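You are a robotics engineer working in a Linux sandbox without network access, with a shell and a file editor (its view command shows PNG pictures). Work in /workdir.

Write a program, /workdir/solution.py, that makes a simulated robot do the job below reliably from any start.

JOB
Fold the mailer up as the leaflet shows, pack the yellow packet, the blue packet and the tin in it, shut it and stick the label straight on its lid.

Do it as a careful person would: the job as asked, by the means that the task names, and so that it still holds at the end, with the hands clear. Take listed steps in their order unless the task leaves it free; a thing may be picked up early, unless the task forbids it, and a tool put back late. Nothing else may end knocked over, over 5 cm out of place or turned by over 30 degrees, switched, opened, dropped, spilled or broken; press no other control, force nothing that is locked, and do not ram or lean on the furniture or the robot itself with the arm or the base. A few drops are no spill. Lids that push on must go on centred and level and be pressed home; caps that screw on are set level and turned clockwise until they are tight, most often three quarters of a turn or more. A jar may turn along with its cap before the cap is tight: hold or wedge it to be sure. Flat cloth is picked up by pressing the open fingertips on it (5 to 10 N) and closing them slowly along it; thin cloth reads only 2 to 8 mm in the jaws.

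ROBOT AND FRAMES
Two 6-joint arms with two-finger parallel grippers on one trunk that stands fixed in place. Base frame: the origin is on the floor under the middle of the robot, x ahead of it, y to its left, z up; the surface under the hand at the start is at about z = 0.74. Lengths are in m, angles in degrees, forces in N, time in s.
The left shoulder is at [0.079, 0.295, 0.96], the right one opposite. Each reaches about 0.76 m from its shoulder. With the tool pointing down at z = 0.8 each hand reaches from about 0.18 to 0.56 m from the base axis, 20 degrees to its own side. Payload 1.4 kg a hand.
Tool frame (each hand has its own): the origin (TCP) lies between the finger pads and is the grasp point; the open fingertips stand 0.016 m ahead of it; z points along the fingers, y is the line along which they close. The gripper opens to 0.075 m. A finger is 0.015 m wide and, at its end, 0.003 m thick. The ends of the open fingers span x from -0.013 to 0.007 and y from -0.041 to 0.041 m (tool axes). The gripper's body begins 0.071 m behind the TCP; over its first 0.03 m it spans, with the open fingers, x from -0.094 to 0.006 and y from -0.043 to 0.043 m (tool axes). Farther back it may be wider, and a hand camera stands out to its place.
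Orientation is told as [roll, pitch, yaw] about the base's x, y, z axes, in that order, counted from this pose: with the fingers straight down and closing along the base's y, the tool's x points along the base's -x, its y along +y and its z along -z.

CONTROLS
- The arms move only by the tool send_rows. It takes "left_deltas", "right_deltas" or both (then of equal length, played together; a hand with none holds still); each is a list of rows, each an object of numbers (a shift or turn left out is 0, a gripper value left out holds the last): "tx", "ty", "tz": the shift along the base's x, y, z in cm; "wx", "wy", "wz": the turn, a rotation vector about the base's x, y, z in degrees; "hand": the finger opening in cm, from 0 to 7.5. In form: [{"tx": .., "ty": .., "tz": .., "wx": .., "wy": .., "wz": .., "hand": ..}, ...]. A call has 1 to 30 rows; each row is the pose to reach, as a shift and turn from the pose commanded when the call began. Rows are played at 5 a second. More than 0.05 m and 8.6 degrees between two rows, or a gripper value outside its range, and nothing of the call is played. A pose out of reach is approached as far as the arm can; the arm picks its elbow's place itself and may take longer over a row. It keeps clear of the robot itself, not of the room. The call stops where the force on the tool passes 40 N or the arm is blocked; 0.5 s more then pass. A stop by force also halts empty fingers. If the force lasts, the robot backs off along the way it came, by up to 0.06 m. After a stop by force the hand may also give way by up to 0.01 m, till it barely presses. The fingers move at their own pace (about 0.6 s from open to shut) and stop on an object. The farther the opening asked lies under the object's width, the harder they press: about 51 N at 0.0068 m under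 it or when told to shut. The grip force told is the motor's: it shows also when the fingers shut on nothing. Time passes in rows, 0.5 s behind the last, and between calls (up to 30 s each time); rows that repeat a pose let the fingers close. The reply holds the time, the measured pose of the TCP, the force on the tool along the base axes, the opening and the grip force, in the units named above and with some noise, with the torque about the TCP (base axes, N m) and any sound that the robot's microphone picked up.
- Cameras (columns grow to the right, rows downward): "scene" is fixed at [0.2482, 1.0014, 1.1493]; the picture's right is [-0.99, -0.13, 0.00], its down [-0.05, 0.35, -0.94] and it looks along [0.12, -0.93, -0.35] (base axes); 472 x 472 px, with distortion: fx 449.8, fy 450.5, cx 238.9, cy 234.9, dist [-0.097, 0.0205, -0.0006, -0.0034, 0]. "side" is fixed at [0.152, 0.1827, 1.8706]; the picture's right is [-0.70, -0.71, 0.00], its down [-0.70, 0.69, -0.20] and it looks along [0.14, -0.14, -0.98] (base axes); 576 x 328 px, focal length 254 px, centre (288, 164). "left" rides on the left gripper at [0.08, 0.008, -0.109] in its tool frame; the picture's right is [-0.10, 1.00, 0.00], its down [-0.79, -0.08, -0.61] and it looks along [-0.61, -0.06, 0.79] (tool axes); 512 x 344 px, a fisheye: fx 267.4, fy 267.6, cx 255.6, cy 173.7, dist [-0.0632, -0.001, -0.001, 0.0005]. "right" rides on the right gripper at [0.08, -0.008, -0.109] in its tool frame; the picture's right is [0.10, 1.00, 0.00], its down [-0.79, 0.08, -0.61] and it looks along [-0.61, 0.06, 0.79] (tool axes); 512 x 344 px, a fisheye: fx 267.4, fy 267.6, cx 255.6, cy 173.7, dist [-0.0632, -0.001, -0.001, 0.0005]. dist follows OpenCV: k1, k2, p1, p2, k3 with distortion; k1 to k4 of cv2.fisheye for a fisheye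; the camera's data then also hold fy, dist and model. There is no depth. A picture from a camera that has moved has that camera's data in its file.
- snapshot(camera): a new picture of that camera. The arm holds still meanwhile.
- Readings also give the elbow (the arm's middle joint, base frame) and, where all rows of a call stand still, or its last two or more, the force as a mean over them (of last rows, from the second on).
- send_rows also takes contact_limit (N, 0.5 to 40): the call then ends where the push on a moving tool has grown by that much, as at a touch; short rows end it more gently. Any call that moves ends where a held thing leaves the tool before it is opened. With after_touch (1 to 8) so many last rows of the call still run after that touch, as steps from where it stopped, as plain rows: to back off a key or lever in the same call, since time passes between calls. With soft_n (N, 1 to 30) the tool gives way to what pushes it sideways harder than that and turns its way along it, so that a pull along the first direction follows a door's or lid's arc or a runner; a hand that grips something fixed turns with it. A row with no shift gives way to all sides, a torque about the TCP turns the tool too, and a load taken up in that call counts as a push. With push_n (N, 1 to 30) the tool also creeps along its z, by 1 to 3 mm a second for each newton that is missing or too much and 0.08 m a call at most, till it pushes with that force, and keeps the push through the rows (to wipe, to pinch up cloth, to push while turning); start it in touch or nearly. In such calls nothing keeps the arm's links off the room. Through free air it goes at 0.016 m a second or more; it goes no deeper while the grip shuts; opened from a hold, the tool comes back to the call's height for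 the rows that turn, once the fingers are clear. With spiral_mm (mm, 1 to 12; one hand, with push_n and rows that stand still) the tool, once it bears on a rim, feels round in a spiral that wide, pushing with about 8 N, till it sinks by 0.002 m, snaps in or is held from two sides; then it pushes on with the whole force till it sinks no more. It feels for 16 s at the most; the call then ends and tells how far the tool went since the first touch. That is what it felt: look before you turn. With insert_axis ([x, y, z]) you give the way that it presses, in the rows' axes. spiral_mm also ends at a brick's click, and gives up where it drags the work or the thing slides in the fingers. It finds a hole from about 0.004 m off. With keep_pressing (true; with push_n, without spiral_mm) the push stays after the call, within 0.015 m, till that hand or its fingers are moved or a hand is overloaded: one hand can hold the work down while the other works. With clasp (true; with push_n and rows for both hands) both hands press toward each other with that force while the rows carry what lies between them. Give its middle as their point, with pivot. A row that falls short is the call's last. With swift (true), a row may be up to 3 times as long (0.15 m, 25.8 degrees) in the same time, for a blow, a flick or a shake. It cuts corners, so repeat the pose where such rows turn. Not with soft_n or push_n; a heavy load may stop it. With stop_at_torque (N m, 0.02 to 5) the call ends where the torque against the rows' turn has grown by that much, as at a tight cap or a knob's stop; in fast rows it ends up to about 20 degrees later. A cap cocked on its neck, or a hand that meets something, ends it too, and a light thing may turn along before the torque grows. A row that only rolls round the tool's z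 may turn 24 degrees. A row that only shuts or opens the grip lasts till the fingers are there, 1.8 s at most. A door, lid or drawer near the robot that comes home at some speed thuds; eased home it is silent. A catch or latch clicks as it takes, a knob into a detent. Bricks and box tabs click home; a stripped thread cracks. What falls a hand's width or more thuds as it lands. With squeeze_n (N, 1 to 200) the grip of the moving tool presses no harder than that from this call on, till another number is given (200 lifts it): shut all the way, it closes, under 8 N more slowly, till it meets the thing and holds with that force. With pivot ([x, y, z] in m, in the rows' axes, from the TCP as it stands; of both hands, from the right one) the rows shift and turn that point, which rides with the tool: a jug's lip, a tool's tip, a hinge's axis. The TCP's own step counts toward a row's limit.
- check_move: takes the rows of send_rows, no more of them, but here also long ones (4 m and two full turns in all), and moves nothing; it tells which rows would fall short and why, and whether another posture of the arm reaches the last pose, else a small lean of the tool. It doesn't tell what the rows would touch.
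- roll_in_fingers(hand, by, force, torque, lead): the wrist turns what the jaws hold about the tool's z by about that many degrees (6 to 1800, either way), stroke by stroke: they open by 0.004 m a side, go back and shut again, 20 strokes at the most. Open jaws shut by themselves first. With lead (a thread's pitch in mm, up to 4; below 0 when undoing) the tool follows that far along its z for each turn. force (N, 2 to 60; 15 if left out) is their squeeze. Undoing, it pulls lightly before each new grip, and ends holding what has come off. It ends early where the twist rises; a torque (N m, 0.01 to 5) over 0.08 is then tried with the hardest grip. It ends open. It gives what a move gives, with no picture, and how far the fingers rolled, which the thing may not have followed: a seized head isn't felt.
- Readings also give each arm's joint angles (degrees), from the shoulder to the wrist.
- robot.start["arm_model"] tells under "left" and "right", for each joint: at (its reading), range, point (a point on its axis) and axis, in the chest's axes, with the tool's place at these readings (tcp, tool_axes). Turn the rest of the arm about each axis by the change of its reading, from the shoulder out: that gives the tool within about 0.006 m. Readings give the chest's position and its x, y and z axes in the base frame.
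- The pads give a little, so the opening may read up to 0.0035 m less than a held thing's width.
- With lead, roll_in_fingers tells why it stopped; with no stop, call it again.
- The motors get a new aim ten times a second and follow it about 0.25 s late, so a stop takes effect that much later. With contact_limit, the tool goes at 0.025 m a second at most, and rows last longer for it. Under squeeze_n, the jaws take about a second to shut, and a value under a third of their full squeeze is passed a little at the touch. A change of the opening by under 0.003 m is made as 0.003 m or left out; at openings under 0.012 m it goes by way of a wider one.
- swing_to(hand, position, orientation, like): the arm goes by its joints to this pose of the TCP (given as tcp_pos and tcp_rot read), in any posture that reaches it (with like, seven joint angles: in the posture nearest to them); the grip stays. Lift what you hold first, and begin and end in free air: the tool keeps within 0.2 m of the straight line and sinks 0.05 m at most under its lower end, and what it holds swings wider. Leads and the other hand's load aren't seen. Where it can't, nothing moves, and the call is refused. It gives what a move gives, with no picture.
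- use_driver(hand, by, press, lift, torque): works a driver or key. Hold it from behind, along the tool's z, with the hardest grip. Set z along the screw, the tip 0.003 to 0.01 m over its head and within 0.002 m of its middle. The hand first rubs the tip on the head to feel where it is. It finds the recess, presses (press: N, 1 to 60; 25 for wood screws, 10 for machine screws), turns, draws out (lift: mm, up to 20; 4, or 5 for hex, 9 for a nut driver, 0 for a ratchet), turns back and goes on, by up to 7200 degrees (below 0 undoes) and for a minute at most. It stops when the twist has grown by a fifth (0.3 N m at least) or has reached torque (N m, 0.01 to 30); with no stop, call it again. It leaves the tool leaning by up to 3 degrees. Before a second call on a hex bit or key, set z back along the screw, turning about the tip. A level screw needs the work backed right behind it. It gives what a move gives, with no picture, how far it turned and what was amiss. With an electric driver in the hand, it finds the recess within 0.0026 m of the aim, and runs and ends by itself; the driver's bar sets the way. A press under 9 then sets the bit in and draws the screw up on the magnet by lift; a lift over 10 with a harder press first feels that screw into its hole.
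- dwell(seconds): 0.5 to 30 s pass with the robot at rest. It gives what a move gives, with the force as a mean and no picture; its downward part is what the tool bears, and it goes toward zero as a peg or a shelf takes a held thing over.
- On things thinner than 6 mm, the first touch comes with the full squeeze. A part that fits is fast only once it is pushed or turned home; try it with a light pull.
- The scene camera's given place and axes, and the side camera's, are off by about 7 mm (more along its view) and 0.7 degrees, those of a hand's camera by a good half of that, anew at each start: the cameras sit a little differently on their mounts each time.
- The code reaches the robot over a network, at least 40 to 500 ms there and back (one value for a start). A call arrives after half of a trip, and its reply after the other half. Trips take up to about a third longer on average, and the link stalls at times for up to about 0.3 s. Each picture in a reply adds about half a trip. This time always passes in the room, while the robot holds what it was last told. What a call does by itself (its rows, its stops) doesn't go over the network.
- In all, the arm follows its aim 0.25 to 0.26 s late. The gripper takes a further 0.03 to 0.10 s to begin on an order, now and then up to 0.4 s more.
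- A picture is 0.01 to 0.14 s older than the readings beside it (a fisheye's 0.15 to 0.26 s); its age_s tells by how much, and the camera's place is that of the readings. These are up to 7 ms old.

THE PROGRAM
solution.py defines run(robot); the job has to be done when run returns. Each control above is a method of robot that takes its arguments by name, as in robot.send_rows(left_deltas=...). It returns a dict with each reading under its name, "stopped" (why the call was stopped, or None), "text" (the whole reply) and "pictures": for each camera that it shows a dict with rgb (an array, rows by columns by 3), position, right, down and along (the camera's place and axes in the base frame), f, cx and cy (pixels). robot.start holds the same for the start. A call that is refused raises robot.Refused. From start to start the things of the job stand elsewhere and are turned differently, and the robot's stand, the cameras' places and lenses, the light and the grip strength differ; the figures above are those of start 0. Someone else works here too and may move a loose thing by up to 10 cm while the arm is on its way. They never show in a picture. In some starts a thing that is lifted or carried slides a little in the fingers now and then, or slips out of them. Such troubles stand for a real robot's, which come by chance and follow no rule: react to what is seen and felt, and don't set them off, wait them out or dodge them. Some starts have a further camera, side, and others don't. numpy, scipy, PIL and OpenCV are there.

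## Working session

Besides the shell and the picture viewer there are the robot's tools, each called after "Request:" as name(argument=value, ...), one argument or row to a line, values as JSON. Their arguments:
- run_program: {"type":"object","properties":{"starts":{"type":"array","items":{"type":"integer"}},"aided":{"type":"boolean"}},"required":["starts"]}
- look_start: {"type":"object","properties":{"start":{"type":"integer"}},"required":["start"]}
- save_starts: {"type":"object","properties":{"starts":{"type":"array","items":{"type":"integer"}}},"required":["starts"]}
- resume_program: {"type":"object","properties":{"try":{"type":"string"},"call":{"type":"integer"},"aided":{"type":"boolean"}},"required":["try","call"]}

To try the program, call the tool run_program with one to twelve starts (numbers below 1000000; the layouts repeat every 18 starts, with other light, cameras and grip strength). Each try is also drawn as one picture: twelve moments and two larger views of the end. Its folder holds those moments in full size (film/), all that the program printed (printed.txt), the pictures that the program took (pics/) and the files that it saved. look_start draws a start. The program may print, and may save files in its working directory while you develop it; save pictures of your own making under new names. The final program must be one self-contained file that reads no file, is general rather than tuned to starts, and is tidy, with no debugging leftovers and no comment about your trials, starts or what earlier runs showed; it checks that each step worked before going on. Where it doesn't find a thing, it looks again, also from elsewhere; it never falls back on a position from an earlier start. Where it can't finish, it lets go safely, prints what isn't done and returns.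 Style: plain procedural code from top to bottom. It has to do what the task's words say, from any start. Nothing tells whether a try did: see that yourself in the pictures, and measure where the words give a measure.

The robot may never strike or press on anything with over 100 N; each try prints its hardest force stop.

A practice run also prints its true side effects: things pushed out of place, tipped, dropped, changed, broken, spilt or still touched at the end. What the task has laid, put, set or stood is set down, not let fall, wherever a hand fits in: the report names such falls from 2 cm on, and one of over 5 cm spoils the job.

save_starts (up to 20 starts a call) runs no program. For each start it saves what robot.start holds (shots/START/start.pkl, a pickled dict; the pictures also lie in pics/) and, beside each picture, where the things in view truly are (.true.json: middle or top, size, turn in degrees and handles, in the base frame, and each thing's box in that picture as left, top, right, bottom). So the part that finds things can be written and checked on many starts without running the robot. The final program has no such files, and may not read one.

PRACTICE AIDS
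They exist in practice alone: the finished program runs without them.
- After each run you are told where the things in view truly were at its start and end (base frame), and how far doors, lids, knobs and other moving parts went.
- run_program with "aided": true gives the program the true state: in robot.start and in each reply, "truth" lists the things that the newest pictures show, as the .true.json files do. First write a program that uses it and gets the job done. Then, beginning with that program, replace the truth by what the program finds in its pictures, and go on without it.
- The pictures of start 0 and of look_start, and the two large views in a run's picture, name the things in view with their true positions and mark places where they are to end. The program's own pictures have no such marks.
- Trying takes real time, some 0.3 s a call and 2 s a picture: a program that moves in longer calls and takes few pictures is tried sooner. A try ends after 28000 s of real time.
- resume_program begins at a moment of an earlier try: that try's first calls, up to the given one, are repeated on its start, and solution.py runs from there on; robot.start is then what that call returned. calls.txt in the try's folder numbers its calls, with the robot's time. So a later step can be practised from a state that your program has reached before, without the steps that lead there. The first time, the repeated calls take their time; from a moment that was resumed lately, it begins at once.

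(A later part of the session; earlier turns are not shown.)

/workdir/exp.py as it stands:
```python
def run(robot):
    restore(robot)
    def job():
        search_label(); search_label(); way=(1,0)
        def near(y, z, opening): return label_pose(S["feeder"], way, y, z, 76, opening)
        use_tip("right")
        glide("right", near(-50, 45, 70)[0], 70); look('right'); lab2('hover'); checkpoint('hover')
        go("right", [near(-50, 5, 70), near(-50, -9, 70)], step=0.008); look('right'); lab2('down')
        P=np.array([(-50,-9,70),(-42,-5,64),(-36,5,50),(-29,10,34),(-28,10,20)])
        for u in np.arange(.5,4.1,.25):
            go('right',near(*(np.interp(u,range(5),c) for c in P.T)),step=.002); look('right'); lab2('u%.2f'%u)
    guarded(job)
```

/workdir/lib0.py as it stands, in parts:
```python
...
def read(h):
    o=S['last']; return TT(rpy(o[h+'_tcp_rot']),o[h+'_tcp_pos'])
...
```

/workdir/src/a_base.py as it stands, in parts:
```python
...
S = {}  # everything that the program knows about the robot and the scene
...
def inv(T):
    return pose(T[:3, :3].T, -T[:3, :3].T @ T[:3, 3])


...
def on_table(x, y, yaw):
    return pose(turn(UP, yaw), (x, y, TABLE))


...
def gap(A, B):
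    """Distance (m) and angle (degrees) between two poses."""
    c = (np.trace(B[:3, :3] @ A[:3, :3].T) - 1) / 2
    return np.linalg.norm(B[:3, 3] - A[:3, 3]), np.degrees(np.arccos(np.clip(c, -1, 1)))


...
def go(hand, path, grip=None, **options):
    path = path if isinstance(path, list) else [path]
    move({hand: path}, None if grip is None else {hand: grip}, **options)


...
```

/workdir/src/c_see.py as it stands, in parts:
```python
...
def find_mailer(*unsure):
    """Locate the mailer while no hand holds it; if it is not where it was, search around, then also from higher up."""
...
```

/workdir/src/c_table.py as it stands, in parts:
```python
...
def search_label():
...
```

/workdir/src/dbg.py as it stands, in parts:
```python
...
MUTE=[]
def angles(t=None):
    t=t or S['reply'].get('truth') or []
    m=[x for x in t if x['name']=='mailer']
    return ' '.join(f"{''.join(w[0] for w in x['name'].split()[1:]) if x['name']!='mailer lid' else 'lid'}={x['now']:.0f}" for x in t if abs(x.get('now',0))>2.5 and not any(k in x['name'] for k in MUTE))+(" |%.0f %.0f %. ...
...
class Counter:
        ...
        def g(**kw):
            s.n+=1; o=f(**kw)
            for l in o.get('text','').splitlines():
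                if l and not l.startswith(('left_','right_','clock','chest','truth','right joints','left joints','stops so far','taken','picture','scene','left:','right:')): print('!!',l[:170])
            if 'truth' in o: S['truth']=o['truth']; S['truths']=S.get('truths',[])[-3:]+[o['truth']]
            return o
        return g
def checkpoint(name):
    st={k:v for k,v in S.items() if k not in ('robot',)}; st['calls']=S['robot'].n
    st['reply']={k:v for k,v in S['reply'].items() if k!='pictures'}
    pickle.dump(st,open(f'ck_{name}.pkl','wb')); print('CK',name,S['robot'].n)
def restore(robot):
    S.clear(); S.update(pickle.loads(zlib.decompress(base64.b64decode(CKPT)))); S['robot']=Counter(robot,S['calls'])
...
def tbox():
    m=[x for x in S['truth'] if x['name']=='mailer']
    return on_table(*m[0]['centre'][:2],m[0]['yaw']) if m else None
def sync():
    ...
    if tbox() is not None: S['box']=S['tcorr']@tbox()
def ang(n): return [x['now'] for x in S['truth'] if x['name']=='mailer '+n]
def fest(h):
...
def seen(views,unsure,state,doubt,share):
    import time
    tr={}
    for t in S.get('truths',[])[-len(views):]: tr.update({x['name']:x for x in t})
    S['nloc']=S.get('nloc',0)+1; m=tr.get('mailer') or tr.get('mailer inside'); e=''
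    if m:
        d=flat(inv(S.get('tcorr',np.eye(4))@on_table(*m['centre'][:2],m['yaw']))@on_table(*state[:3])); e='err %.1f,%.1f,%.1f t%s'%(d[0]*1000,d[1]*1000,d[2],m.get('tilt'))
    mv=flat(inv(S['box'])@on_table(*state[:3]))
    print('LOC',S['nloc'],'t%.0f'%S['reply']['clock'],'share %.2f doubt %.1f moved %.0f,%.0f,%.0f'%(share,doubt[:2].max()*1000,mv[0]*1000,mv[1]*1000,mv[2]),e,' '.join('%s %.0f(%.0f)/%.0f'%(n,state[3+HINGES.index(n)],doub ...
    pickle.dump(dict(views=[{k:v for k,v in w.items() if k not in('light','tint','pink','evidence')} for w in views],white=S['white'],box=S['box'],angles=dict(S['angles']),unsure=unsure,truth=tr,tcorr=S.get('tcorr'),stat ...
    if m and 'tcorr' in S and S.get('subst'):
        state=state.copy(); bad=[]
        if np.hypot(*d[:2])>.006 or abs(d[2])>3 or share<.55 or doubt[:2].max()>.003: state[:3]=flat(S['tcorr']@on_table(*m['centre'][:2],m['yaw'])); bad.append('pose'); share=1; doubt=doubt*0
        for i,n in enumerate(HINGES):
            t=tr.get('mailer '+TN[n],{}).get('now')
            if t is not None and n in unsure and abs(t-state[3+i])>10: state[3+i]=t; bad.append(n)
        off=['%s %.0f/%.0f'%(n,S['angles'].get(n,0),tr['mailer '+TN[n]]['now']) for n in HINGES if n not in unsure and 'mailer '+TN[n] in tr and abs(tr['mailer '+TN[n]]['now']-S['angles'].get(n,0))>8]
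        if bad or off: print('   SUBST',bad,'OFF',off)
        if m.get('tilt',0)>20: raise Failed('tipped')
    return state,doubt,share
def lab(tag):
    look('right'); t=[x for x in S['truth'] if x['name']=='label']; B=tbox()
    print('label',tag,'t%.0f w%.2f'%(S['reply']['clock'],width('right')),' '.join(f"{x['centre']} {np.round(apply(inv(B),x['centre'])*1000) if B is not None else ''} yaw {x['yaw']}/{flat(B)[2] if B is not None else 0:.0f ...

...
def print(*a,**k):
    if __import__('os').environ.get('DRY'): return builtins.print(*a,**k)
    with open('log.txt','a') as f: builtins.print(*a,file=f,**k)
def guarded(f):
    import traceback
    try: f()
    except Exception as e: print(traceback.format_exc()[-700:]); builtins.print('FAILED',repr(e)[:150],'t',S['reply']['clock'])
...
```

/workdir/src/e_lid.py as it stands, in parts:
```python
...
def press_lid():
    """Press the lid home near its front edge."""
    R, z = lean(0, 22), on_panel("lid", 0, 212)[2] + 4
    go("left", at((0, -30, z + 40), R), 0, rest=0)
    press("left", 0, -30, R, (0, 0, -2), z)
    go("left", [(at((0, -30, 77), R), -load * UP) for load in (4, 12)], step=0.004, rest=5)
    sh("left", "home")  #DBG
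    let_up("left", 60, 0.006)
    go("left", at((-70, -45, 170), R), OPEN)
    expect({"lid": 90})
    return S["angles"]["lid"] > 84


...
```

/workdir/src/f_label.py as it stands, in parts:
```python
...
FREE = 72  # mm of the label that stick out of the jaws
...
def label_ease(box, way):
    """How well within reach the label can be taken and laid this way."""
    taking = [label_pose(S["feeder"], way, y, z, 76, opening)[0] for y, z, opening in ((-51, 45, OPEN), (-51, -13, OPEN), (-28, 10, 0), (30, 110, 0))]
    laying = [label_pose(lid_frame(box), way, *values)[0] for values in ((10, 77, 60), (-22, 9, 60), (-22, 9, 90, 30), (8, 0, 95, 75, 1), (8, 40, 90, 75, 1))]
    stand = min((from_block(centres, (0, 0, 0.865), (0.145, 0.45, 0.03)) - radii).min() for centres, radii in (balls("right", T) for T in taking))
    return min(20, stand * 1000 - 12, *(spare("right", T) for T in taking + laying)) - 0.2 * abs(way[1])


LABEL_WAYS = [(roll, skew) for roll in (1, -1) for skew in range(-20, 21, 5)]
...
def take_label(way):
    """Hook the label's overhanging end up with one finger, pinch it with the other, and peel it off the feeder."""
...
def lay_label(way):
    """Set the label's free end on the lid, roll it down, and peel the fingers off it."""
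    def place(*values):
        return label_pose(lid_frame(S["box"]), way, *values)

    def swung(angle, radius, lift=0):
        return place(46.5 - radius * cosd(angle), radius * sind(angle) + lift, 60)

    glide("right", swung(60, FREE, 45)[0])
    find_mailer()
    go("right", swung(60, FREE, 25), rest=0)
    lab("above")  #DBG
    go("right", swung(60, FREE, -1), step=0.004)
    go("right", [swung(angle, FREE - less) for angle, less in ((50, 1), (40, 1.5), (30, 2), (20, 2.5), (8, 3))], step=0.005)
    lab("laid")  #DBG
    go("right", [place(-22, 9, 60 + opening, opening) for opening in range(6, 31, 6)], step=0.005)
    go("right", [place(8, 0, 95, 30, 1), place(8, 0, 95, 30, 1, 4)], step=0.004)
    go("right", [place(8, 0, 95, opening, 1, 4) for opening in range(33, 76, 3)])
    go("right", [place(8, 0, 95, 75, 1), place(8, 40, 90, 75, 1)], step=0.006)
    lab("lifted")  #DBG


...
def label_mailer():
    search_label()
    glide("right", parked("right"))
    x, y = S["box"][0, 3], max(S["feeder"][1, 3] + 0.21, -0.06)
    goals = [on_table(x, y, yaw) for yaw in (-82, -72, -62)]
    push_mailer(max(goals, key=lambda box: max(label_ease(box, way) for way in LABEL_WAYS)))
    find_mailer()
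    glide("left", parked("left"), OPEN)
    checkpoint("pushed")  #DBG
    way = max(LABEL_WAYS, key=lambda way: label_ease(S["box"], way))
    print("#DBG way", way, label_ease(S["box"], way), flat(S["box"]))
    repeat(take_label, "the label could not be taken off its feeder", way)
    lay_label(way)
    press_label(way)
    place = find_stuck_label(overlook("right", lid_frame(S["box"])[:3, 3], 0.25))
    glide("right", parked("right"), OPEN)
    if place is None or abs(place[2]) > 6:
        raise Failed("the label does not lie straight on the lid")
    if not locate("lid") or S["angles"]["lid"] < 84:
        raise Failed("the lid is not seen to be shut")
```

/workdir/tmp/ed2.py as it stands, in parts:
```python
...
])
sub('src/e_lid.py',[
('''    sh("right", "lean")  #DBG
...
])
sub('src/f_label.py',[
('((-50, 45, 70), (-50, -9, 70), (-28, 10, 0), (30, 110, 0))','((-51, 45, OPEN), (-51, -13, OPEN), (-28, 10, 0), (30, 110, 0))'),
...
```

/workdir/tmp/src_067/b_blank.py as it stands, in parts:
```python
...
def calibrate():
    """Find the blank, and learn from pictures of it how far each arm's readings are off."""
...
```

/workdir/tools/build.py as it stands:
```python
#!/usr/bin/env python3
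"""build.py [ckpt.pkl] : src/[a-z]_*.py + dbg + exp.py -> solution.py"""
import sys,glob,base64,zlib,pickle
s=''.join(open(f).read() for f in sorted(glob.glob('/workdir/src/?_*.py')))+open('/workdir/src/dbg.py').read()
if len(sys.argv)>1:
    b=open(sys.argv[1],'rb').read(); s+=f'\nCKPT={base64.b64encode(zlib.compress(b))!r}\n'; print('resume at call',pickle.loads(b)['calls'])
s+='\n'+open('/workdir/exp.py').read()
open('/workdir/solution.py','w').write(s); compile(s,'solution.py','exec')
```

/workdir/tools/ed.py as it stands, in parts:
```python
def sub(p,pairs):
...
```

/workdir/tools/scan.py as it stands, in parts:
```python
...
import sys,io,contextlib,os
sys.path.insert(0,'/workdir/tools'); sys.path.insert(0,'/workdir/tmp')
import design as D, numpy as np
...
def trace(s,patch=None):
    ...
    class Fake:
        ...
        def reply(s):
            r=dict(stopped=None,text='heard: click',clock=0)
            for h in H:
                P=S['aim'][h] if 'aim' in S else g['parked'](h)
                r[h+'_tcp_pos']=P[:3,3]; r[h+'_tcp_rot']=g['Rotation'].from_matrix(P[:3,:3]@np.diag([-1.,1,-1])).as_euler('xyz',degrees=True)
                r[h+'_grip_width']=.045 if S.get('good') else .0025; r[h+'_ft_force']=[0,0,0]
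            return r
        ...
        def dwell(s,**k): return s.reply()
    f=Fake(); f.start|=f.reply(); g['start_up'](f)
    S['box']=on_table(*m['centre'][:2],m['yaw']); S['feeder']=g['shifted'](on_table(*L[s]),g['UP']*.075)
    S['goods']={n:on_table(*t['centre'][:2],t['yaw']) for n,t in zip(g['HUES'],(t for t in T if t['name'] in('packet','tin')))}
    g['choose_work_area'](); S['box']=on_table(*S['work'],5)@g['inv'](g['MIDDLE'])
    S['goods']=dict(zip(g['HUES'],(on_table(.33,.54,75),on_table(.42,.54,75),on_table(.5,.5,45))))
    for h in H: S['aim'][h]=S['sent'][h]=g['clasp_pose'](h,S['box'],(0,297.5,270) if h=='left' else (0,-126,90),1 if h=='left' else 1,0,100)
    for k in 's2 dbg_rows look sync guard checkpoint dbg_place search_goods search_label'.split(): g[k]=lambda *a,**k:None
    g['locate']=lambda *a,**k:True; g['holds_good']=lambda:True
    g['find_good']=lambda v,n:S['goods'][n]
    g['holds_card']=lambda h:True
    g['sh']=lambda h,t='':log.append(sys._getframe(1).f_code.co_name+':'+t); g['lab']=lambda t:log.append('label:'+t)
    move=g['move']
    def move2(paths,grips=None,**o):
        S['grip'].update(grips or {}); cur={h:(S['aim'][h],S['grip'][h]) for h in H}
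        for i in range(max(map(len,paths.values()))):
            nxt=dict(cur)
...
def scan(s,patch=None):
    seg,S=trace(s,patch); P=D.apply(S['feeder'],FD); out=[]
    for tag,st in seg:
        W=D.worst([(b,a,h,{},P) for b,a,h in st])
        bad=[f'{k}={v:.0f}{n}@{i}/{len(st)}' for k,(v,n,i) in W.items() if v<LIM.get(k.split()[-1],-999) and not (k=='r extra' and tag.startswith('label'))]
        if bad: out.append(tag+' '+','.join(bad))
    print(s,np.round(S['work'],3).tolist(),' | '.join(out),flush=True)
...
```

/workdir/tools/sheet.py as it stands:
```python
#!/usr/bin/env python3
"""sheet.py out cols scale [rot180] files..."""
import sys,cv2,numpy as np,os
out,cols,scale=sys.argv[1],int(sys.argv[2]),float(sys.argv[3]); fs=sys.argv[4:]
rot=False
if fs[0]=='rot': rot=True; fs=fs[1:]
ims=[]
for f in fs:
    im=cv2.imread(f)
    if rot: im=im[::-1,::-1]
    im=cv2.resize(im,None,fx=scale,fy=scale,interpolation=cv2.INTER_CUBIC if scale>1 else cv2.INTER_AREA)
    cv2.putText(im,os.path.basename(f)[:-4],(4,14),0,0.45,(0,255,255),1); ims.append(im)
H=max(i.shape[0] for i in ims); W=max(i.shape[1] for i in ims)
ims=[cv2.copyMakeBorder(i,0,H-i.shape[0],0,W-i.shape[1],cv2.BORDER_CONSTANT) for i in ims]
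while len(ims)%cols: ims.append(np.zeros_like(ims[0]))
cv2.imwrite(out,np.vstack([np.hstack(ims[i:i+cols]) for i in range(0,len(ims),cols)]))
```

```bash
cd /workdir; cat > tmp/ed3.py <<'E'
import sys; sys.path.insert(0,'/workdir/tools')
from ed import sub
sub('src/f_label.py',[
('''    find_mailer()
    go("right", swung(60, FREE, 25), rest=0)
''','''    known = S["box"]
    find_mailer()
    if gap(known, S["box"])[0] < 0.015:  # the earlier pictures were taken from nearer by
        S["box"] = known
    go("right", swung(60, FREE, 25), rest=0)
'''),
('x, y = S["box"][0, 3], max(','x, y = S["box"][0, 3] + 0.02, max('),
])
sub('src/e_lid.py',[('return S["angles"]["lid"] > 84','return S["angles"]["lid"] > 82')])
sub('src/f_label.py',[('S["angles"]["lid"] < 84','S["angles"]["lid"] < 82')])
sub('src/dbg.py',[
("def checkpoint(name):\n","def checkpoint(name):\n    if name in('calibrate','turn_blank') and S.get('truth') is not None:\n        B=tbox() if name=='turn_blank' else S.get('t0')\n        if B is not None: S['tcorr']=S['box']@inv(B)\n"),
("    m=[x for x in S['truth'] if x['name']=='mailer']\n    return on_table","    m=[x for x in S.get('truth') or [] if x['name']=='mailer']\n    return on_table"),
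("def ang(n): return [x['now'] for x in S['truth'] if","def ang(n): return [x['now'] for x in S.get('truth') or [] if"),
("t=[x for x in S['truth'] if x['name']=='label']; B=tbox()","t=[x for x in S.get('truth') or [] if x['name']=='label']; B=tbox()"),
("    if m and 'tcorr' in S and S.get('subst'):","    if 0:"),
("def angles(t=None):\n    t=t or S['reply'].get('truth') or []","def angles(t=None):\n    t=t or S['reply'].get('truth') or []\n    t=[x for x in t if not(abs(x.get('now',0)-90)<2.6 and ('wall' in x['name'] or 'ear' in x['name']))]"),
])
E
python3 tmp/ed3.py; cat > tmp/exp_full.py <<'E'
def stages():
    for _,f in STEPS[4:]: f()
_run,_start_up=run,start_up
def start_up(robot):
    _start_up(robot); S['truth']=robot.start.get('truth'); S['t0']=tbox()
def run(robot):
    guarded(lambda:_run(Counter(robot)))
    builtins.print([l for l in open('log.txt').read().splitlines() if l.startswith(('Stopped','The mailer'))],'t',S['reply']['clock'])
E
cp tmp/exp_full.py exp.py; python3 tools/build.py; python3 - <<'E'
import sys; sys.path.insert(0,'/workdir/tools')
from ed import sub
sub('tools/scan.py',[
("g['locate']=lambda *a,**k:True;","g['locate']=g['find_mailer']=lambda *a,**k:True; g['expect']=lambda a:S['angles'].update(a); g['is_resisted']=lambda h:True; g['lab2']=lambda t:log.append('label:'+t); g['fit_label']=lambda v,p:p; g['lies_inside']=lambda n:True; g['find_stuck_label']=lambda v:(0,0,0); g['note_goods']=lambda v:set(S['goods']);"),
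("r[h+'_grip_width']=.045 if S.get('good') else .0025","r[h+'_grip_width']=.0085"),
("text='heard: click'","text='heard: click, click'"),
])
E
time python3 tools/scan.py 0 3 5 9 11 16 2>&1 | cut -c1-700
```

```text
0 [0.375, 0.1] scoop:against l joint=-49q6@0/42 | raise_front:up hands=30@4/5 | pin_front:over hands=42@0/23 | pin_front:done hands=39@1/4 | overfold_back:over hands=36@4/8
3 [0.44, 0.1] scoop:against l joint=-52q6@0/44 | raise_front:up hands=30@4/5 | pin_front:over hands=42@0/23 | pin_front:done hands=39@1/4 | overfold_back:over hands=36@4/8
5 [0.383, 0.1] scoop:against l joint=-50q6@0/42 | raise_front:up hands=30@4/5 | pin_front:over hands=42@0/23 | pin_front:done hands=39@1/4 | overfold_back:over hands=36@4/8
9 [0.405, 0.16] scoop:against l joint=-39q6@0/43 | raise_front:up hands=30@4/5 | pin_front:over hands=42@0/23 | pin_front:done hands=39@1/4 | overfold_back:behind l joint=7q4@3/14 | overfold_back:over hands=36@4/8 | lift_flap:tilted r extra=3@12/20
11 [0.435, 0.1] scoop:against l joint=-52q6@0/43 | raise_front:up hands=30@4/5 | pin_front:over hands=42@0/23 | pin_front:done hands=39@1/4 | overfold_back:over hands=36@4/8
16 [0.375, 0.136] scoop:against l joint=-41q6@0/43 | raise_front:up hands=30@4/5 | pin_front:over hands=42@0/23 | pin_front:done hands=39@1/4 | overfold_back:over hands=36@4/8 | overfold_back:done r extra=6@9/11 | hold_front:grasp r extra=8@0/55
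real	0m54.407s
user	0m54.467s
sys	0m0.068s
```

```bash
cd /workdir; cp -r src tmp/src_069; cat > exp.py <<'E'
def run(robot):
    start_up(Counter(robot)); S['truth']=robot.start.get('truth')
    def job():
        calibrate(); search_label()
        S['dy']=[-.003,0,.003][int(abs(robot.start['right_tcp_pos'][0])*1e4)%3]
        y=max(S["feeder"][1, 3] + 0.21, -0.06)
        way,yaw=max(product(LABEL_WAYS,(-82,-72,-62)),key=lambda w:label_ease(on_table(.43,y,w[1]),w[0])); print('way',way,yaw,'dy',S['dy']); checkpoint('seen')
        builtins.print(S['dy'],take_label(way))
    guarded(job)
E
python3 tools/build.py
```

```text
(no output)
```

Request:
run_program(
  starts=[5,10,122,124,126,130],
  aided=true,
)

```text
start 5: the program ran to its end; ended at 163 s after 61 calls; force stops 0; side effects: rm label is still touched; picture: runs/069_start5/film.png
truly, at the start (base frame, m): mailer middle [0.397, -0.002, 0.741], turned 6.0 degrees; packet middle [0.563, 0.312, 0.748], turned 127.0 degrees; mailer inside top [0.397, 0.002, 0.743], turned 6.0 degrees; packet middle [0.331, 0.41, 0.748], turned 55.0 degrees; tin middle [0.487, 0.504, 0.748], turned 121.0 degrees; label middle [0.266, -0.317, 0.815], turned -97.0 degrees; label feeder middle [0.304, -0.322, 0.777], turned -97.0 degrees; mailer tuck flap middle [0.369, 0.261, 0.741], turned to -0.0 degrees (shut 90.0, open 0.0); mailer left lid wing middle [0.272, 0.164, 0.741], turned to 0.0 degrees (shut 90.0, open 0.0); mailer lid middle [0.378, 0.176, 0.741], turned to -0.0 degrees (shut 90.0, open 0.0); mailer left back ear middle [0.277, 0.074, 0.741], turned to 0.0 degrees (shut 90.0, open 0.0); mailer back wall middle [0.388, 0.088, 0.741], turned to -0.0 degrees (shut 90.0, open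 0.0); mailer right lid wing middle [0.484, 0.187, 0.741], turned to 0.0 degrees (shut 90.0, open 0.0); mailer right back ear middle [0.499, 0.098, 0.741], turned to 0.0 degrees (shut 90.0, open 0.0); mailer left outer wall middle [0.27, -0.016, 0.741], turned to -0.0 degrees (shut 90.0, open 0.0); mailer left front ear middle [0.296, -0.103, 0.741], turned to -0.0 degrees (shut 90.0, open 0.0)
truly, at the end (base frame, m): mailer middle [0.397, -0.002, 0.741], turned 6.0 degrees; packet middle [0.563, 0.312, 0.748], turned 127.0 degrees; mailer inside top [0.397, 0.002, 0.743], turned 6.0 degrees; packet middle [0.331, 0.41, 0.748], turned 55.0 degrees; tin middle [0.487, 0.504, 0.748], turned 121.0 degrees; label middle [0.298, -0.319, 0.896], turned -97.0 degrees; label feeder middle [0.304, -0.322, 0.777], turned -97.0 degrees; mailer left front ear middle [0.296, -0.103, 0.741], turned to -0.0 degrees (shut 90.0, open 0.0); mailer tuck flap middle [0.369, 0.261, 0.741], turned to -0.0 degrees (shut 90.0, open 0.0); mailer front wall middle [0.407, -0.092, 0.741], turned to 0.0 degrees (shut 90.0, open 0.0); mailer lid middle [0.378, 0.176, 0.741], turned to -0.0 degrees (shut 90.0, open 0.0); mailer left lid wing middle [0.272, 0.164, 0.741], turned to 0.0 degrees (shut 90.0, open 0.0); mailer left outer wall middle [0.27, -0.016, 0.741], turned to -0.0 degrees (shut 90.0, open 0.0); mailer left wall top middle [0.231, -0.02, 0.741], turned to -0.0 degrees (shut 90.0, open 0.0); mailer left inner wall middle [0.192, -0.024, 0.741], turned to -0.0 degrees (shut 90.0, open 0.0); mailer right lid wing middle [0.484, 0.187, 0.741], turned to 0.0 degrees (shut 90.0, open 0.0)
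truly, parts that move: mailer tuck flap turns from 90 (shut) to 0 (open) degrees: -0 at the start, -0 to -0 on the way, -0 at the end; mailer left lid wing turns from 90 (shut) to 0 (open) degrees: 0 at the start, 0 to 0 on the way, 0 at the end; mailer lid turns from 90 (shut) to 0 (open) degrees: -0 at the start, -0 to -0 on the way, -0 at the end; mailer left back ear turns from 90 (shut) to 0 (open) degrees: 0 at the start, 0 to 0 on the way, 0 at the end; mailer back wall turns from 90 (shut) to 0 (open) degrees: -0 at the start, -0 to -0 on the way, -0 at the end; mailer right lid wing turns from 90 (shut) to 0 (open) degrees: 0 at the start, 0 to 0 on the way, 0 at the end; mailer right back ear turns from 90 (shut) to 0 (open) degrees: 0 at the start, 0 to 0 on the way, 0 at the end; mailer left outer wall turns from 90 (shut) to 0 (open) degrees: -0 at the start, -0 to -0 on the way, -0 at the end
-0.003 True

start 10: the program ran to its end; ended at 134 s after 58 calls; force stops 0; side effects: rm label is still touched; picture: runs/069_start10/film.png
truly, at the start (base frame, m): mailer middle [0.318, 0.043, 0.741], turned -89.0 degrees; packet middle [0.545, 0.334, 0.748], turned -162.0 degrees; mailer inside top [0.322, 0.043, 0.743], turned -89.0 degrees; packet middle [0.43, 0.455, 0.748], turned -149.0 degrees; tin middle [0.568, 0.236, 0.748], turned 177.0 degrees; label middle [0.268, -0.288, 0.815], turned -102.0 degrees; mailer left inner wall middle [0.315, 0.249, 0.741], turned to 0.0 degrees (shut 90.0, open 0.0); mailer left wall top middle [0.315, 0.21, 0.741], turned to 0.0 degrees (shut 90.0, open 0.0); mailer right front ear middle [0.23, -0.07, 0.741], turned to -0.0 degrees (shut 90.0, open 0.0); mailer front wall middle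 [0.228, 0.041, 0.741], turned to -0.0 degrees (shut 90.0, open 0.0); mailer left outer wall middle [0.316, 0.17, 0.741], turned to -0.0 degrees (shut 90.0, open 0.0); mailer right outer wall middle [0.32, -0.085, 0.741], turned to -0.0 degrees (shut 90.0, open 0.0); mailer right wall top middle [0.32, -0.125, 0.741], turned to 0.0 degrees (shut 90.0, open 0.0); mailer left back ear middle [0.405, 0.156, 0.741], turned to 0.0 degrees (shut 90.0, open 0.0); mailer left front ear middle [0.227, 0.153, 0.741], turned to -0.0 degrees (shut 90.0, open 0.0); mailer right back ear middle [0.409, -0.067, 0.741], turned to 0.0 degrees (shut 90.0, open 0.0)
truly, at the end (base frame, m): mailer middle [0.318, 0.043, 0.741], turned -89.0 degrees; packet middle [0.545, 0.334, 0.748], turned -162.0 degrees; mailer inside top [0.322, 0.043, 0.743], turned -89.0 degrees; packet middle [0.43, 0.455, 0.748], turned -149.0 degrees; tin middle [0.568, 0.236, 0.748], turned 177.0 degrees; label middle [0.306, -0.295, 0.899], turned -102.0 degrees; label feeder middle [0.305, -0.296, 0.777], turned -102.0 degrees; mailer right inner wall middle [0.321, -0.164, 0.741], turned to 0.0 degrees (shut 90.0, open 0.0); mailer right wall top middle [0.32, -0.125, 0.741], turned to 0.0 degrees (shut 90.0, open 0.0); mailer right outer wall middle [0.32, -0.085, 0.741], turned to -0.0 degrees (shut 90.0, open 0.0); mailer left inner wall middle [0.315, 0.249, 0.741], turned to 0.0 degrees (shut 90.0, open 0.0); mailer right front ear middle [0.23, -0.07, 0.741], turned to -0.0 degrees (shut 90.0, open 0.0); mailer left wall top middle [0.315, 0.21, 0.741], turned to 0.0 degrees (shut 90.0, open 0.0); mailer right back ear middle [0.409, -0.067, 0.741], turned to 0.0 degrees (shut 90.0, open 0.0);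 mailer left outer wall middle [0.316, 0.17, 0.741], turned to -0.0 degrees (shut 90.0, open 0.0); mailer left front ear middle [0.227, 0.153, 0.741], turned to -0.0 degrees (shut 90.0, open 0.0)
truly, parts that move: mailer left inner wall turns from 90 (shut) to 0 (open) degrees: 0 at the start, 0 to 0 on the way, 0 at the end; mailer left wall top turns from 90 (shut) to 0 (open) degrees: 0 at the start, 0 to 0 on the way, 0 at the end; mailer right front ear turns from 90 (shut) to 0 (open) degrees: -0 at the start, -0 to -0 on the way, -0 at the end; mailer front wall turns from 90 (shut) to 0 (open) degrees: -0 at the start, -0 to -0 on the way, -0 at the end; mailer left outer wall turns from 90 (shut) to 0 (open) degrees: -0 at the start, -0 to -0 on the way, -0 at the end; mailer right outer wall turns from 90 (shut) to 0 (open) degrees: -0 at the start, -0 to -0 on the way, -0 at the end; mailer right wall top turns from 90 (shut) to 0 (open) degrees: 0 at the start, 0 to 0 on the way, 0 at the end; mailer left back ear turns from 90 (shut) to 0 (open) degrees: 0 at the start, 0 to 0 on the way, 0 at the end
0.003 True

start 122: the program ran to its end; ended at 156 s after 58 calls; force stops 0; side effects: rm label is still touched; picture: runs/069_start122/film.png
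truly, at the start (base frame, m): mailer middle [0.451, -0.053, 0.741], turned -71.0 degrees; packet middle [0.453, 0.265, 0.748], turned -93.0 degrees; mailer inside top [0.455, -0.052, 0.743], turned -71.0 degrees; packet middle [0.615, 0.383, 0.748], turned 1.0 degrees; tin middle [0.639, 0.274, 0.748], turned -78.0 degrees; label middle [0.442, -0.359, 0.815], turned -119.0 degrees; label feeder middle [0.476, -0.378, 0.777], turned -119.0 degrees; mailer right inner wall middle [0.517, -0.249, 0.741], turned to 0.0 degrees (shut 90.0, open 0.0); mailer right front ear middle [0.402, -0.187, 0.741], turned to -0.0 degrees (shut 90.0, open 0.0); mailer right wall top middle [0.505, -0.212, 0.741], turned to 0.0 degrees (shut 90.0, open 0.0); mailer right outer wall middle [0.492, -0.174, 0.741], turned to -0.0 degrees (shut 90.0, open 0.0); mailer left inner wall middle [0.385, 0.143, 0.741], turned to 0.0 degrees (shut 90.0, open 0.0)
truly, at the end (base frame, m): mailer middle [0.451, -0.053, 0.741], turned -71.0 degrees; packet middle [0.453, 0.265, 0.748], turned -93.0 degrees; mailer inside top [0.455, -0.052, 0.743], turned -71.0 degrees; packet middle [0.615, 0.383, 0.748], turned 1.0 degrees; tin middle [0.639, 0.274, 0.748], turned -78.0 degrees; label middle [0.472, -0.375, 0.894], turned -118.0 degrees; label feeder middle [0.476, -0.378, 0.777], turned -119.0 degrees; mailer right inner wall middle [0.517, -0.249, 0.741], turned to 0.0 degrees (shut 90.0, open 0.0); mailer right wall top middle [0.505, -0.212, 0.741], turned to 0.0 degrees (shut 90.0, open 0.0); mailer right front ear middle [0.402, -0.187, 0.741], turned to -0.0 degrees (shut 90.0, open 0.0); mailer right outer wall middle [0.492, -0.174, 0.741], turned to -0.0 degrees (shut 90.0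, open 0.0); mailer right back ear middle [0.571, -0.13, 0.741], turned to 0.0 degrees (shut 90.0, open 0.0); mailer front wall middle [0.366, -0.082, 0.741], turned to -0.0 degrees (shut 90.0, open 0.0); mailer left inner wall middle [0.385, 0.143, 0.741], turned to 0.0 degrees (shut 90.0, open 0.0); mailer right lid wing middle [0.655, -0.097, 0.741], turned to 0.0 degrees (shut 90.0, open 0.0); mailer back wall middle [0.537, -0.024, 0.741], turned to -0.0 degrees (shut 90.0, open 0.0)
truly, parts that move: mailer right inner wall turns from 90 (shut) to 0 (open) degrees: 0 at the start, 0 to 0 on the way, 0 at the end; mailer right front ear turns from 90 (shut) to 0 (open) degrees: -0 at the start, -0 to -0 on the way, -0 at the end; mailer right wall top turns from 90 (shut) to 0 (open) degrees: 0 at the start, 0 to 0 on the way, 0 at the end; mailer right outer wall turns from 90 (shut) to 0 (open) degrees: -0 at the start, -0 to -0 on the way, -0 at the end; mailer left inner wall turns from 90 (shut) to 0 (open) degrees: 0 at the start, 0 to 0 on the way, 0 at the end; mailer left wall top turns from 90 (shut) to 0 (open) degrees: 0 at the start, 0 to 0 on the way, 0 at the end; mailer front wall turns from 90 (shut) to 0 (open) degrees: -0 at the start, -0 to -0 on the way, -0 at the end; mailer left outer wall turns from 90 (shut) to 0 (open) degrees: -0 at the start, -0 to -0 on the way, -0 at the end
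-0.003 False

start 124: the program ran to its end; ended at 137 s after 57 calls; force stops 0; side effects: none; picture: runs/069_start124/film.png
truly, at the start (base frame, m): mailer middle [0.341, 0.116, 0.741], turned -55.0 degrees; packet middle [0.309, 0.427, 0.748], turned 106.0 degrees; mailer inside top [0.345, 0.118, 0.743], turned -55.0 degrees; packet middle [0.395, 0.484, 0.748], turned -99.0 degrees; tin middle [0.527, 0.416, 0.748], turned 35.0 degrees; label middle [0.425, -0.234, 0.815], turned -127.0 degrees; mailer front wall middle [0.267, 0.065, 0.741], turned to -0.0 degrees (shut 90.0, open 0.0); mailer right front ear middle [0.331, -0.027, 0.741], turned to -0.0 degrees (shut 90.0, open 0.0); mailer left front ear middle [0.205, 0.157, 0.741], turned to -0.0 degrees (shut 90.0, open 0.0); mailer right outer wall middle [0.414, 0.011, 0.741], turned to -0.0 degrees (shut 90.0, open 0.0); mailer right wall top middle [0.436, -0.022, 0.741], turned to 0.0 degrees (shut 90.0, open 0.0); mailer left outer wall middle [0.269, 0.221, 0.741], turned to -0.0 degrees (shut 90.0, open 0.0); mailer back wall middle [0.416, 0.167, 0.741], turned to -0.0 degrees (shut 90.0, open 0.0); mailer right back ear middle [0.478, 0.075, 0.741], turned to 0.0 degrees (shut 90.0, open 0.0); mailer right inner wall middle [0.459, -0.054, 0.741], turned to 0.0 degrees (shut 90.0, open 0.0); mailer left wall top middle [0.246, 0.254, 0.741], turned to 0.0 degrees (shut 90.0, open 0.0)
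truly, at the end (base frame, m): mailer middle [0.341, 0.116, 0.741], turned -55.0 degrees; packet middle [0.309, 0.427, 0.748], turned 106.0 degrees; mailer inside top [0.345, 0.118, 0.743], turned -55.0 degrees; packet middle [0.395, 0.484, 0.748], turned -99.0 degrees; tin middle [0.527, 0.416, 0.748], turned 35.0 degrees; label middle [0.439, -0.245, 0.815], turned -127.0 degrees; label feeder middle [0.455, -0.257, 0.777], turned -127.0 degrees; mailer right inner wall middle [0.459, -0.054, 0.741], turned to 0.0 degrees (shut 90.0, open 0.0); mailer left inner wall middle [0.224, 0.286, 0.741], turned to 0.0 degrees (shut 90.0, open 0.0); mailer left wall top middle [0.246, 0.254, 0.741], turned to 0.0 degrees (shut 90.0, open 0.0); mailer left back ear middle [0.351, 0.258, 0.741], turned to 0.0 degrees (shut 90.0, open 0.0); mailer right wall top middle [0.436, -0.022, 0.741], turned to 0.0 degrees (shut 90.0, open 0.0); mailer left lid wing middle [0.428, 0.305, 0.741], turned to 0.0 degrees (shut 90.0, open 0.0); mailer left outer wall middle [0.269, 0.221, 0.741], turned to -0.0 degrees (shut 90.0, open 0.0); mailer right front ear middle [0.331, -0.027, 0.741], turned to -0.0 degrees (shut 90.0, open 0.0); mailer right outer wall middle [0.414, 0.011, 0.741], turned to -0.0 degrees (shut 90.0, open 0.0)
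truly, parts that move: mailer front wall turns from 90 (shut) to 0 (open) degrees: -0 at the start, -0 to -0 on the way, -0 at the end; mailer right front ear turns from 90 (shut) to 0 (open) degrees: -0 at the start, -0 to -0 on the way, -0 at the end; mailer left front ear turns from 90 (shut) to 0 (open) degrees: -0 at the start, -0 to -0 on the way, -0 at the end; mailer right outer wall turns from 90 (shut) to 0 (open) degrees: -0 at the start, -0 to -0 on the way, -0 at the end; mailer right wall top turns from 90 (shut) to 0 (open) degrees: 0 at the start, 0 to 0 on the way, 0 at the end; mailer left outer wall turns from 90 (shut) to 0 (open) degrees: -0 at the start, -0 to -0 on the way, -0 at the end; mailer back wall turns from 90 (shut) to 0 (open) degrees: -0 at the start, -0 to -0 on the way, -0 at the end; mailer right back ear turns from 90 (shut) to 0 (open) degrees: 0 at the start, 0 to 0 on the way, 0 at the end
-0.003 False

start 126: the program ran to its end; ended at 126 s after 55 calls; force stops 0; side effects: rm label is still touched; picture: runs/069_start126/film.png
truly, at the start (base frame, m): mailer middle [0.37, -0.065, 0.741], turned -26.0 degrees; packet middle [0.37, 0.46, 0.748], turned -127.0 degrees; mailer inside top [0.372, -0.061, 0.743], turned -26.0 degrees; packet middle [0.317, 0.224, 0.748], turned 11.0 degrees; tin middle [0.525, 0.387, 0.748], turned 108.0 degrees; label middle [0.346, -0.384, 0.815], turned -119.0 degrees; mailer left lid wing middle [0.354, 0.143, 0.741], turned to 0.0 degrees (shut 90.0, open 0.0); mailer left back ear middle [0.31, 0.065, 0.741], turned to 0.0 degrees (shut 90.0, open 0.0); mailer tuck flap middle [0.487, 0.173, 0.741], turned to -0.0 degrees (shut 90.0, open 0.0); mailer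 lid middle [0.45, 0.096, 0.741], turned to -0.0 degrees (shut 90.0, open 0.0); mailer left front ear middle [0.231, -0.095, 0.741], turned to -0.0 degrees (shut 90.0, open 0.0); mailer left outer wall middle [0.256, -0.008, 0.741], turned to -0.0 degrees (shut 90.0, open 0.0); mailer front wall middle [0.331, -0.145, 0.741], turned to 0.0 degrees (shut 90.0, open 0.0); mailer back wall middle [0.41, 0.017, 0.741], turned to -0.0 degrees (shut 90.0, open 0.0); mailer left wall top middle [0.22, 0.009, 0.741], turned to -0.0 degrees (shut 90.0, open 0.0); mailer left inner wall middle [0.185, 0.027, 0.741], turned to -0.0 degrees (shut 90.0, open 0.0)
truly, at the end (base frame, m): mailer middle [0.37, -0.065, 0.741], turned -26.0 degrees; packet middle [0.37, 0.46, 0.748], turned -127.0 degrees; mailer inside top [0.372, -0.061, 0.743], turned -26.0 degrees; packet middle [0.317, 0.224, 0.748], turned 11.0 degrees; tin middle [0.525, 0.387, 0.748], turned 108.0 degrees; label middle [0.38, -0.402, 0.898], turned -119.0 degrees; label feeder middle [0.379, -0.402, 0.777], turned -119.0 degrees; mailer right front ear middle [0.431, -0.194, 0.741], turned to -0.0 degrees (shut 90.0, open 0.0); mailer front wall middle [0.331, -0.145, 0.741], turned to 0.0 degrees (shut 90.0, open 0.0); mailer right wall top middle [0.521, -0.138, 0.741], turned to 0.0 degrees (shut 90.0, open 0.0); mailer right outer wall middle [0.485, -0.121, 0.741], turned to -0.0 degrees (shut 90.0, open 0.0); mailer right inner wall middle [0.556, -0.156, 0.741], turned to 0.0 degrees (shut 90.0, open 0.0); mailer left lid wing middle [0.354, 0.143, 0.741], turned to 0.0 degrees (shut 90.0, open 0.0); mailer left front ear middle [0.231, -0.095, 0.741], turned to -0.0 degrees (shut 90.0, open 0.0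); mailer tuck flap middle [0.487, 0.173, 0.741], turned to -0.0 degrees (shut 90.0, open 0.0); mailer lid middle [0.45, 0.096, 0.741], turned to -0.0 degrees (shut 90.0, open 0.0)
truly, parts that move: mailer left lid wing turns from 90 (shut) to 0 (open) degrees: 0 at the start, 0 to 0 on the way, 0 at the end; mailer left back ear turns from 90 (shut) to 0 (open) degrees: 0 at the start, 0 to 0 on the way, 0 at the end; mailer tuck flap turns from 90 (shut) to 0 (open) degrees: -0 at the start, -0 to -0 on the way, -0 at the end; mailer lid turns from 90 (shut) to 0 (open) degrees: -0 at the start, -0 to -0 on the way, -0 at the end; mailer left front ear turns from 90 (shut) to 0 (open) degrees: -0 at the start, -0 to -0 on the way, -0 at the end; mailer left outer wall turns from 90 (shut) to 0 (open) degrees: -0 at the start, -0 to -0 on the way, -0 at the end; mailer front wall turns from 90 (shut) to 0 (open) degrees: 0 at the start, 0 to 0 on the way, 0 at the end; mailer back wall turns from 90 (shut) to 0 (open) degrees: -0 at the start, -0 to -0 on the way, -0 at the end
0.003 True

start 130: the program ran to its end; ended at 119 s after 56 calls; force stops 0; side effects: rm label is still touched; picture: runs/069_start130/film.png
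truly, at the start (base frame, m): mailer middle [0.357, -0.085, 0.741], turned -80.0 degrees; packet middle [0.362, 0.326, 0.748], turned -72.0 degrees; mailer inside top [0.361, -0.085, 0.743], turned -80.0 degrees; packet middle [0.589, 0.208, 0.748], turned -60.0 degrees; tin middle [0.663, 0.329, 0.748], turned -164.0 degrees; label middle [0.454, -0.413, 0.815], turned -76.0 degrees; mailer front wall middle [0.269, -0.101, 0.741], turned to -0.0 degrees (shut 90.0, open 0.0); mailer right front ear middle [0.289, -0.211, 0.741], turned to -0.0 degrees (shut 90.0, open 0.0); mailer right outer wall middle [0.379, -0.211, 0.741], turned to -0.0 degrees (shut 90.0, open 0.0); mailer back wall middle [0.447, -0.07, 0.741], turned to -0.0 degrees (shut 90.0, open 0.0); mailer left front ear middle [0.25, 0.009, 0.741], turned to -0.0 degrees (shut 90.0, open 0.0); mailer right wall top middle [0.386, -0.25, 0.741], turned to 0.0 degrees (shut 90.0, open 0.0); mailer right back ear middle [0.464, -0.18, 0.741], turned to 0.0 degrees (shut 90.0, open 0.0); mailer left outer wall middle [0.335, 0.04, 0.741], turned to -0.0 degrees (shut 90.0, open 0.0); mailer right inner wall middle [0.393, -0.289, 0.741], turned to 0.0 degrees (shut 90.0, open 0.0); mailer left back ear middle [0.426, 0.04, 0.741], turned to 0.0 degrees (shut 90.0, open 0.0)
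truly, at the end (base frame, m): mailer middle [0.357, -0.085, 0.741], turned -80.0 degrees; packet middle [0.362, 0.326, 0.748], turned -72.0 degrees; mailer inside top [0.361, -0.085, 0.743], turned -80.0 degrees; packet middle [0.589, 0.208, 0.748], turned -60.0 degrees; tin middle [0.663, 0.329, 0.748], turned -164.0 degrees; label middle [0.484, -0.405, 0.896], turned -76.0 degrees; label feeder middle [0.49, -0.403, 0.777], turned -76.0 degrees; mailer right inner wall middle [0.393, -0.289, 0.741], turned to 0.0 degrees (shut 90.0, open 0.0); mailer right wall top middle [0.386, -0.25, 0.741], turned to 0.0 degrees (shut 90.0, open 0.0); mailer right outer wall middle [0.379, -0.211, 0.741], turned to -0.0 degrees (shut 90.0, open 0.0); mailer right back ear middle [0.464, -0.18, 0.741], turned to 0.0 degrees (shut 90.0, open 0.0); mailer right lid wing middle [0.552, -0.159, 0.741], turned to 0.0 degrees (shut 90.0, open 0.0); mailer right front ear middle [0.289, -0.211, 0.741], turned to -0.0 degrees (shut 90.0, open 0.0); mailer left inner wall middle [0.321, 0.118, 0.741], turned to 0.0 degrees (shut 90.0, open 0.0); mailer back wall middle [0.447, -0.07, 0.741], turned to -0.0 degrees (shut 90.0, open 0.0); mailer lid middle [0.534, -0.054, 0.741], turned to -0.0 degrees (shut 90.0, open 0.0)
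truly, parts that move: mailer front wall turns from 90 (shut) to 0 (open) degrees: -0 at the start, -0 to -0 on the way, -0 at the end; mailer right front ear turns from 90 (shut) to 0 (open) degrees: -0 at the start, -0 to -0 on the way, -0 at the end; mailer right outer wall turns from 90 (shut) to 0 (open) degrees: -0 at the start, -0 to -0 on the way, -0 at the end; mailer back wall turns from 90 (shut) to 0 (open) degrees: -0 at the start, -0 to -0 on the way, -0 at the end; mailer left front ear turns from 90 (shut) to 0 (open) degrees: -0 at the start, -0 to -0 on the way, -0 at the end; mailer right wall top turns from 90 (shut) to 0 (open) degrees: 0 at the start, 0 to 0 on the way, 0 at the end; mailer right back ear turns from 90 (shut) to 0 (open) degrees: 0 at the start, 0 to 0 on the way, 0 at the end; mailer left outer wall turns from 90 (shut) to 0 (open) degrees: -0 at the start, -0 to -0 on the way, -0 at the end
-0.003 True
```

```bash
cd /workdir; for s in 5 10 122 124 126 130; do echo == $s; grep -E "^(way|#DBG fit|touch|hooked|up|pinch|off)" runs/069_start$s/log.txt | cut -c1-130 | sed -E 's/ t[0-9]+//; s/ far [-0-9,]+//; s/ +/ /g; s/\. / /g'; done
```

```text
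== 5
way (1, -15) -62 dy -0.003
#DBG fit_label 1.0 [-2.3602 0.5487 -1.0137]
touch w75.0 near 1,-42.1,-3.9 lab [ 0 0 -0.] -97.0 0 [0 1.]
hooked w75.0 near -0,-36.0,5.9 lab [-0 2 8.] -97.0 0 [ 0 17.]
up w20.3 near 1,-29.0,11.0 lab [ 0 5 12.] -97.0 0 [ 0 24.]
pinch w0.3 near 0,-19.7,14.1 lab [-1 9 15.] -97.0 0 [ 0 29.]
off w0.3 near 2,28.9,109.8 lab [-2 32 81.] -97.0 78 [ 37 125.]
== 10
way (1, 0) -82 dy 0.003
#DBG fit_label 0.9838709677419355 [-3.2957 2.8232 -0.7126]
touch w74.9 near 2,-43.9,-3.3 lab [-0 1 5.] -102.0 0 [0 9.]
hooked w74.9 near -0,-34.8,7.2 lab [ 0 4 11.] -102.0 0 [ 0 23.]
up w19.4 near 1,-26.3,11.4 lab [ 0 9 14.] -102.0 0 [ 0 28.]
pinch w0.4 near 1,-22.0,13.0 lab [-0 11 15.] -102.0 2 [ 0 31.]
off w0.4 near 1,30.6,110.2 lab [-1 39 84.] -102.0 77 [ 40 128.]
== 122
way (1, 0) -82 dy -0.003
#DBG fit_label 1.0 [-0.7818 1.7292 -1.2599]
touch w75.0 near 2,-41.8,-4.0 lab [ 0 0 -0.] -119.0 0 [-1 1.]
hooked w75.0 near 1,-34.9,6.4 lab [0 4 9.] -119.0 0 [ 0 18.]
up w19.0 near -0,-28.4,9.8 lab [ 1 11 11.] -120.0 14 [ 0 22.]
pinch w0.1 near -3,-16.9,15.9 lab [-1 13 15.] -119.0 0 [ 0 29.]
off w0.1 near -0,29.4,109.6 lab [-1 34 79.] -118.0 77 [ 35 123.]
== 124
way (1, 0) -82 dy -0.003
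#DBG fit_label 0.9838709677419355 [-2.5805 1.1337 -1.6975]
touch w75.0 near 0,-41.3,-3.1 lab [-0 -0 -0.] -127.0 0 [-1 1.]
hooked w75.0 near -0,-36.3,5.5 lab [0 1 8.] -127.0 0 [ 0 15.]
up w20.2 near -0,-29.2,9.9 lab [ 0 18 -0.] -127.0 0 [0 1.]
pinch w0.0 near 0,-28.4,9.1 lab [ 0 18 -0.] -127.0 0 [0 1.]
off w0.0 near -0,29.4,110.2 lab [ 0 18 -0.] -127.0 0 [0 1.]
== 126
way (1, 0) -82 dy 0.003
#DBG fit_label 0.9838709677419355 [ 3.106 -0.817 0.618]
touch w75.0 near 1,-43.7,-3.1 lab [0 0 5.] -119.0 0 [ 0 11.]
hooked w75.0 near 1,-36.4,5.6 lab [ 0 4 11.] -119.0 0 [ 0 22.]
up w20.6 near 1,-27.5,9.6 lab [ 0 8 14.] -119.0 0 [ 0 28.]
pinch w0.3 near 1,-24.7,12.1 lab [ 1 9 15.] -118.0 1 [ 0 30.]
off w0.3 near 1,30.3,108.6 lab [-1 38 83.] -119.0 77 [ 39 127.]
== 130
way (-1, 0) -62 dy -0.003
#DBG fit_label 1.0 [ 3.0148 -1.1863 -0.2774]
touch w74.9 near 1,-40.9,-3.7 lab [ 0 0 -0.] -76.0 0 [-1 1.]
hooked w74.9 near 0,-36.1,5.5 lab [-1 1 7.] -76.0 0 [ 0 14.]
up w19.0 near -1,-28.4,8.8 lab [-1 4 12.] -76.0 0 [ 0 23.]
pinch w0.2 near 3,-21.0,14.5 lab [ 0 6 15.] -76.0 0 [ 0 29.]
off w0.2 near -1,30.0,110.0 lab [-1 31 81.] -76.0 77 [ 37 125.]
```

```bash
cd /workdir; grep -hE "^(ear|tuck|wing|leant|over r) " runs/067_start*/log.txt | grep -oE " w-?0\.[0-9]" | sort | uniq -c; grep -hE "^label (pinch|off|above|laid)" runs/067_start{127,128,129,131}/log.txt | grep -oE "w0\.[0-9]+" | sort | uniq -c; python3 tools/sheet.py tmp/a.png 3 0.7 $(ls runs/069_start122/pics/*_right.png | tail -1) $(ls runs/069_start124/pics/*_right.png | tail -1) $(ls runs/069_start130/pics/*_right.png | tail -1)
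```

```text
    242  w0.0
      8 w0.20
      8 w0.30
```

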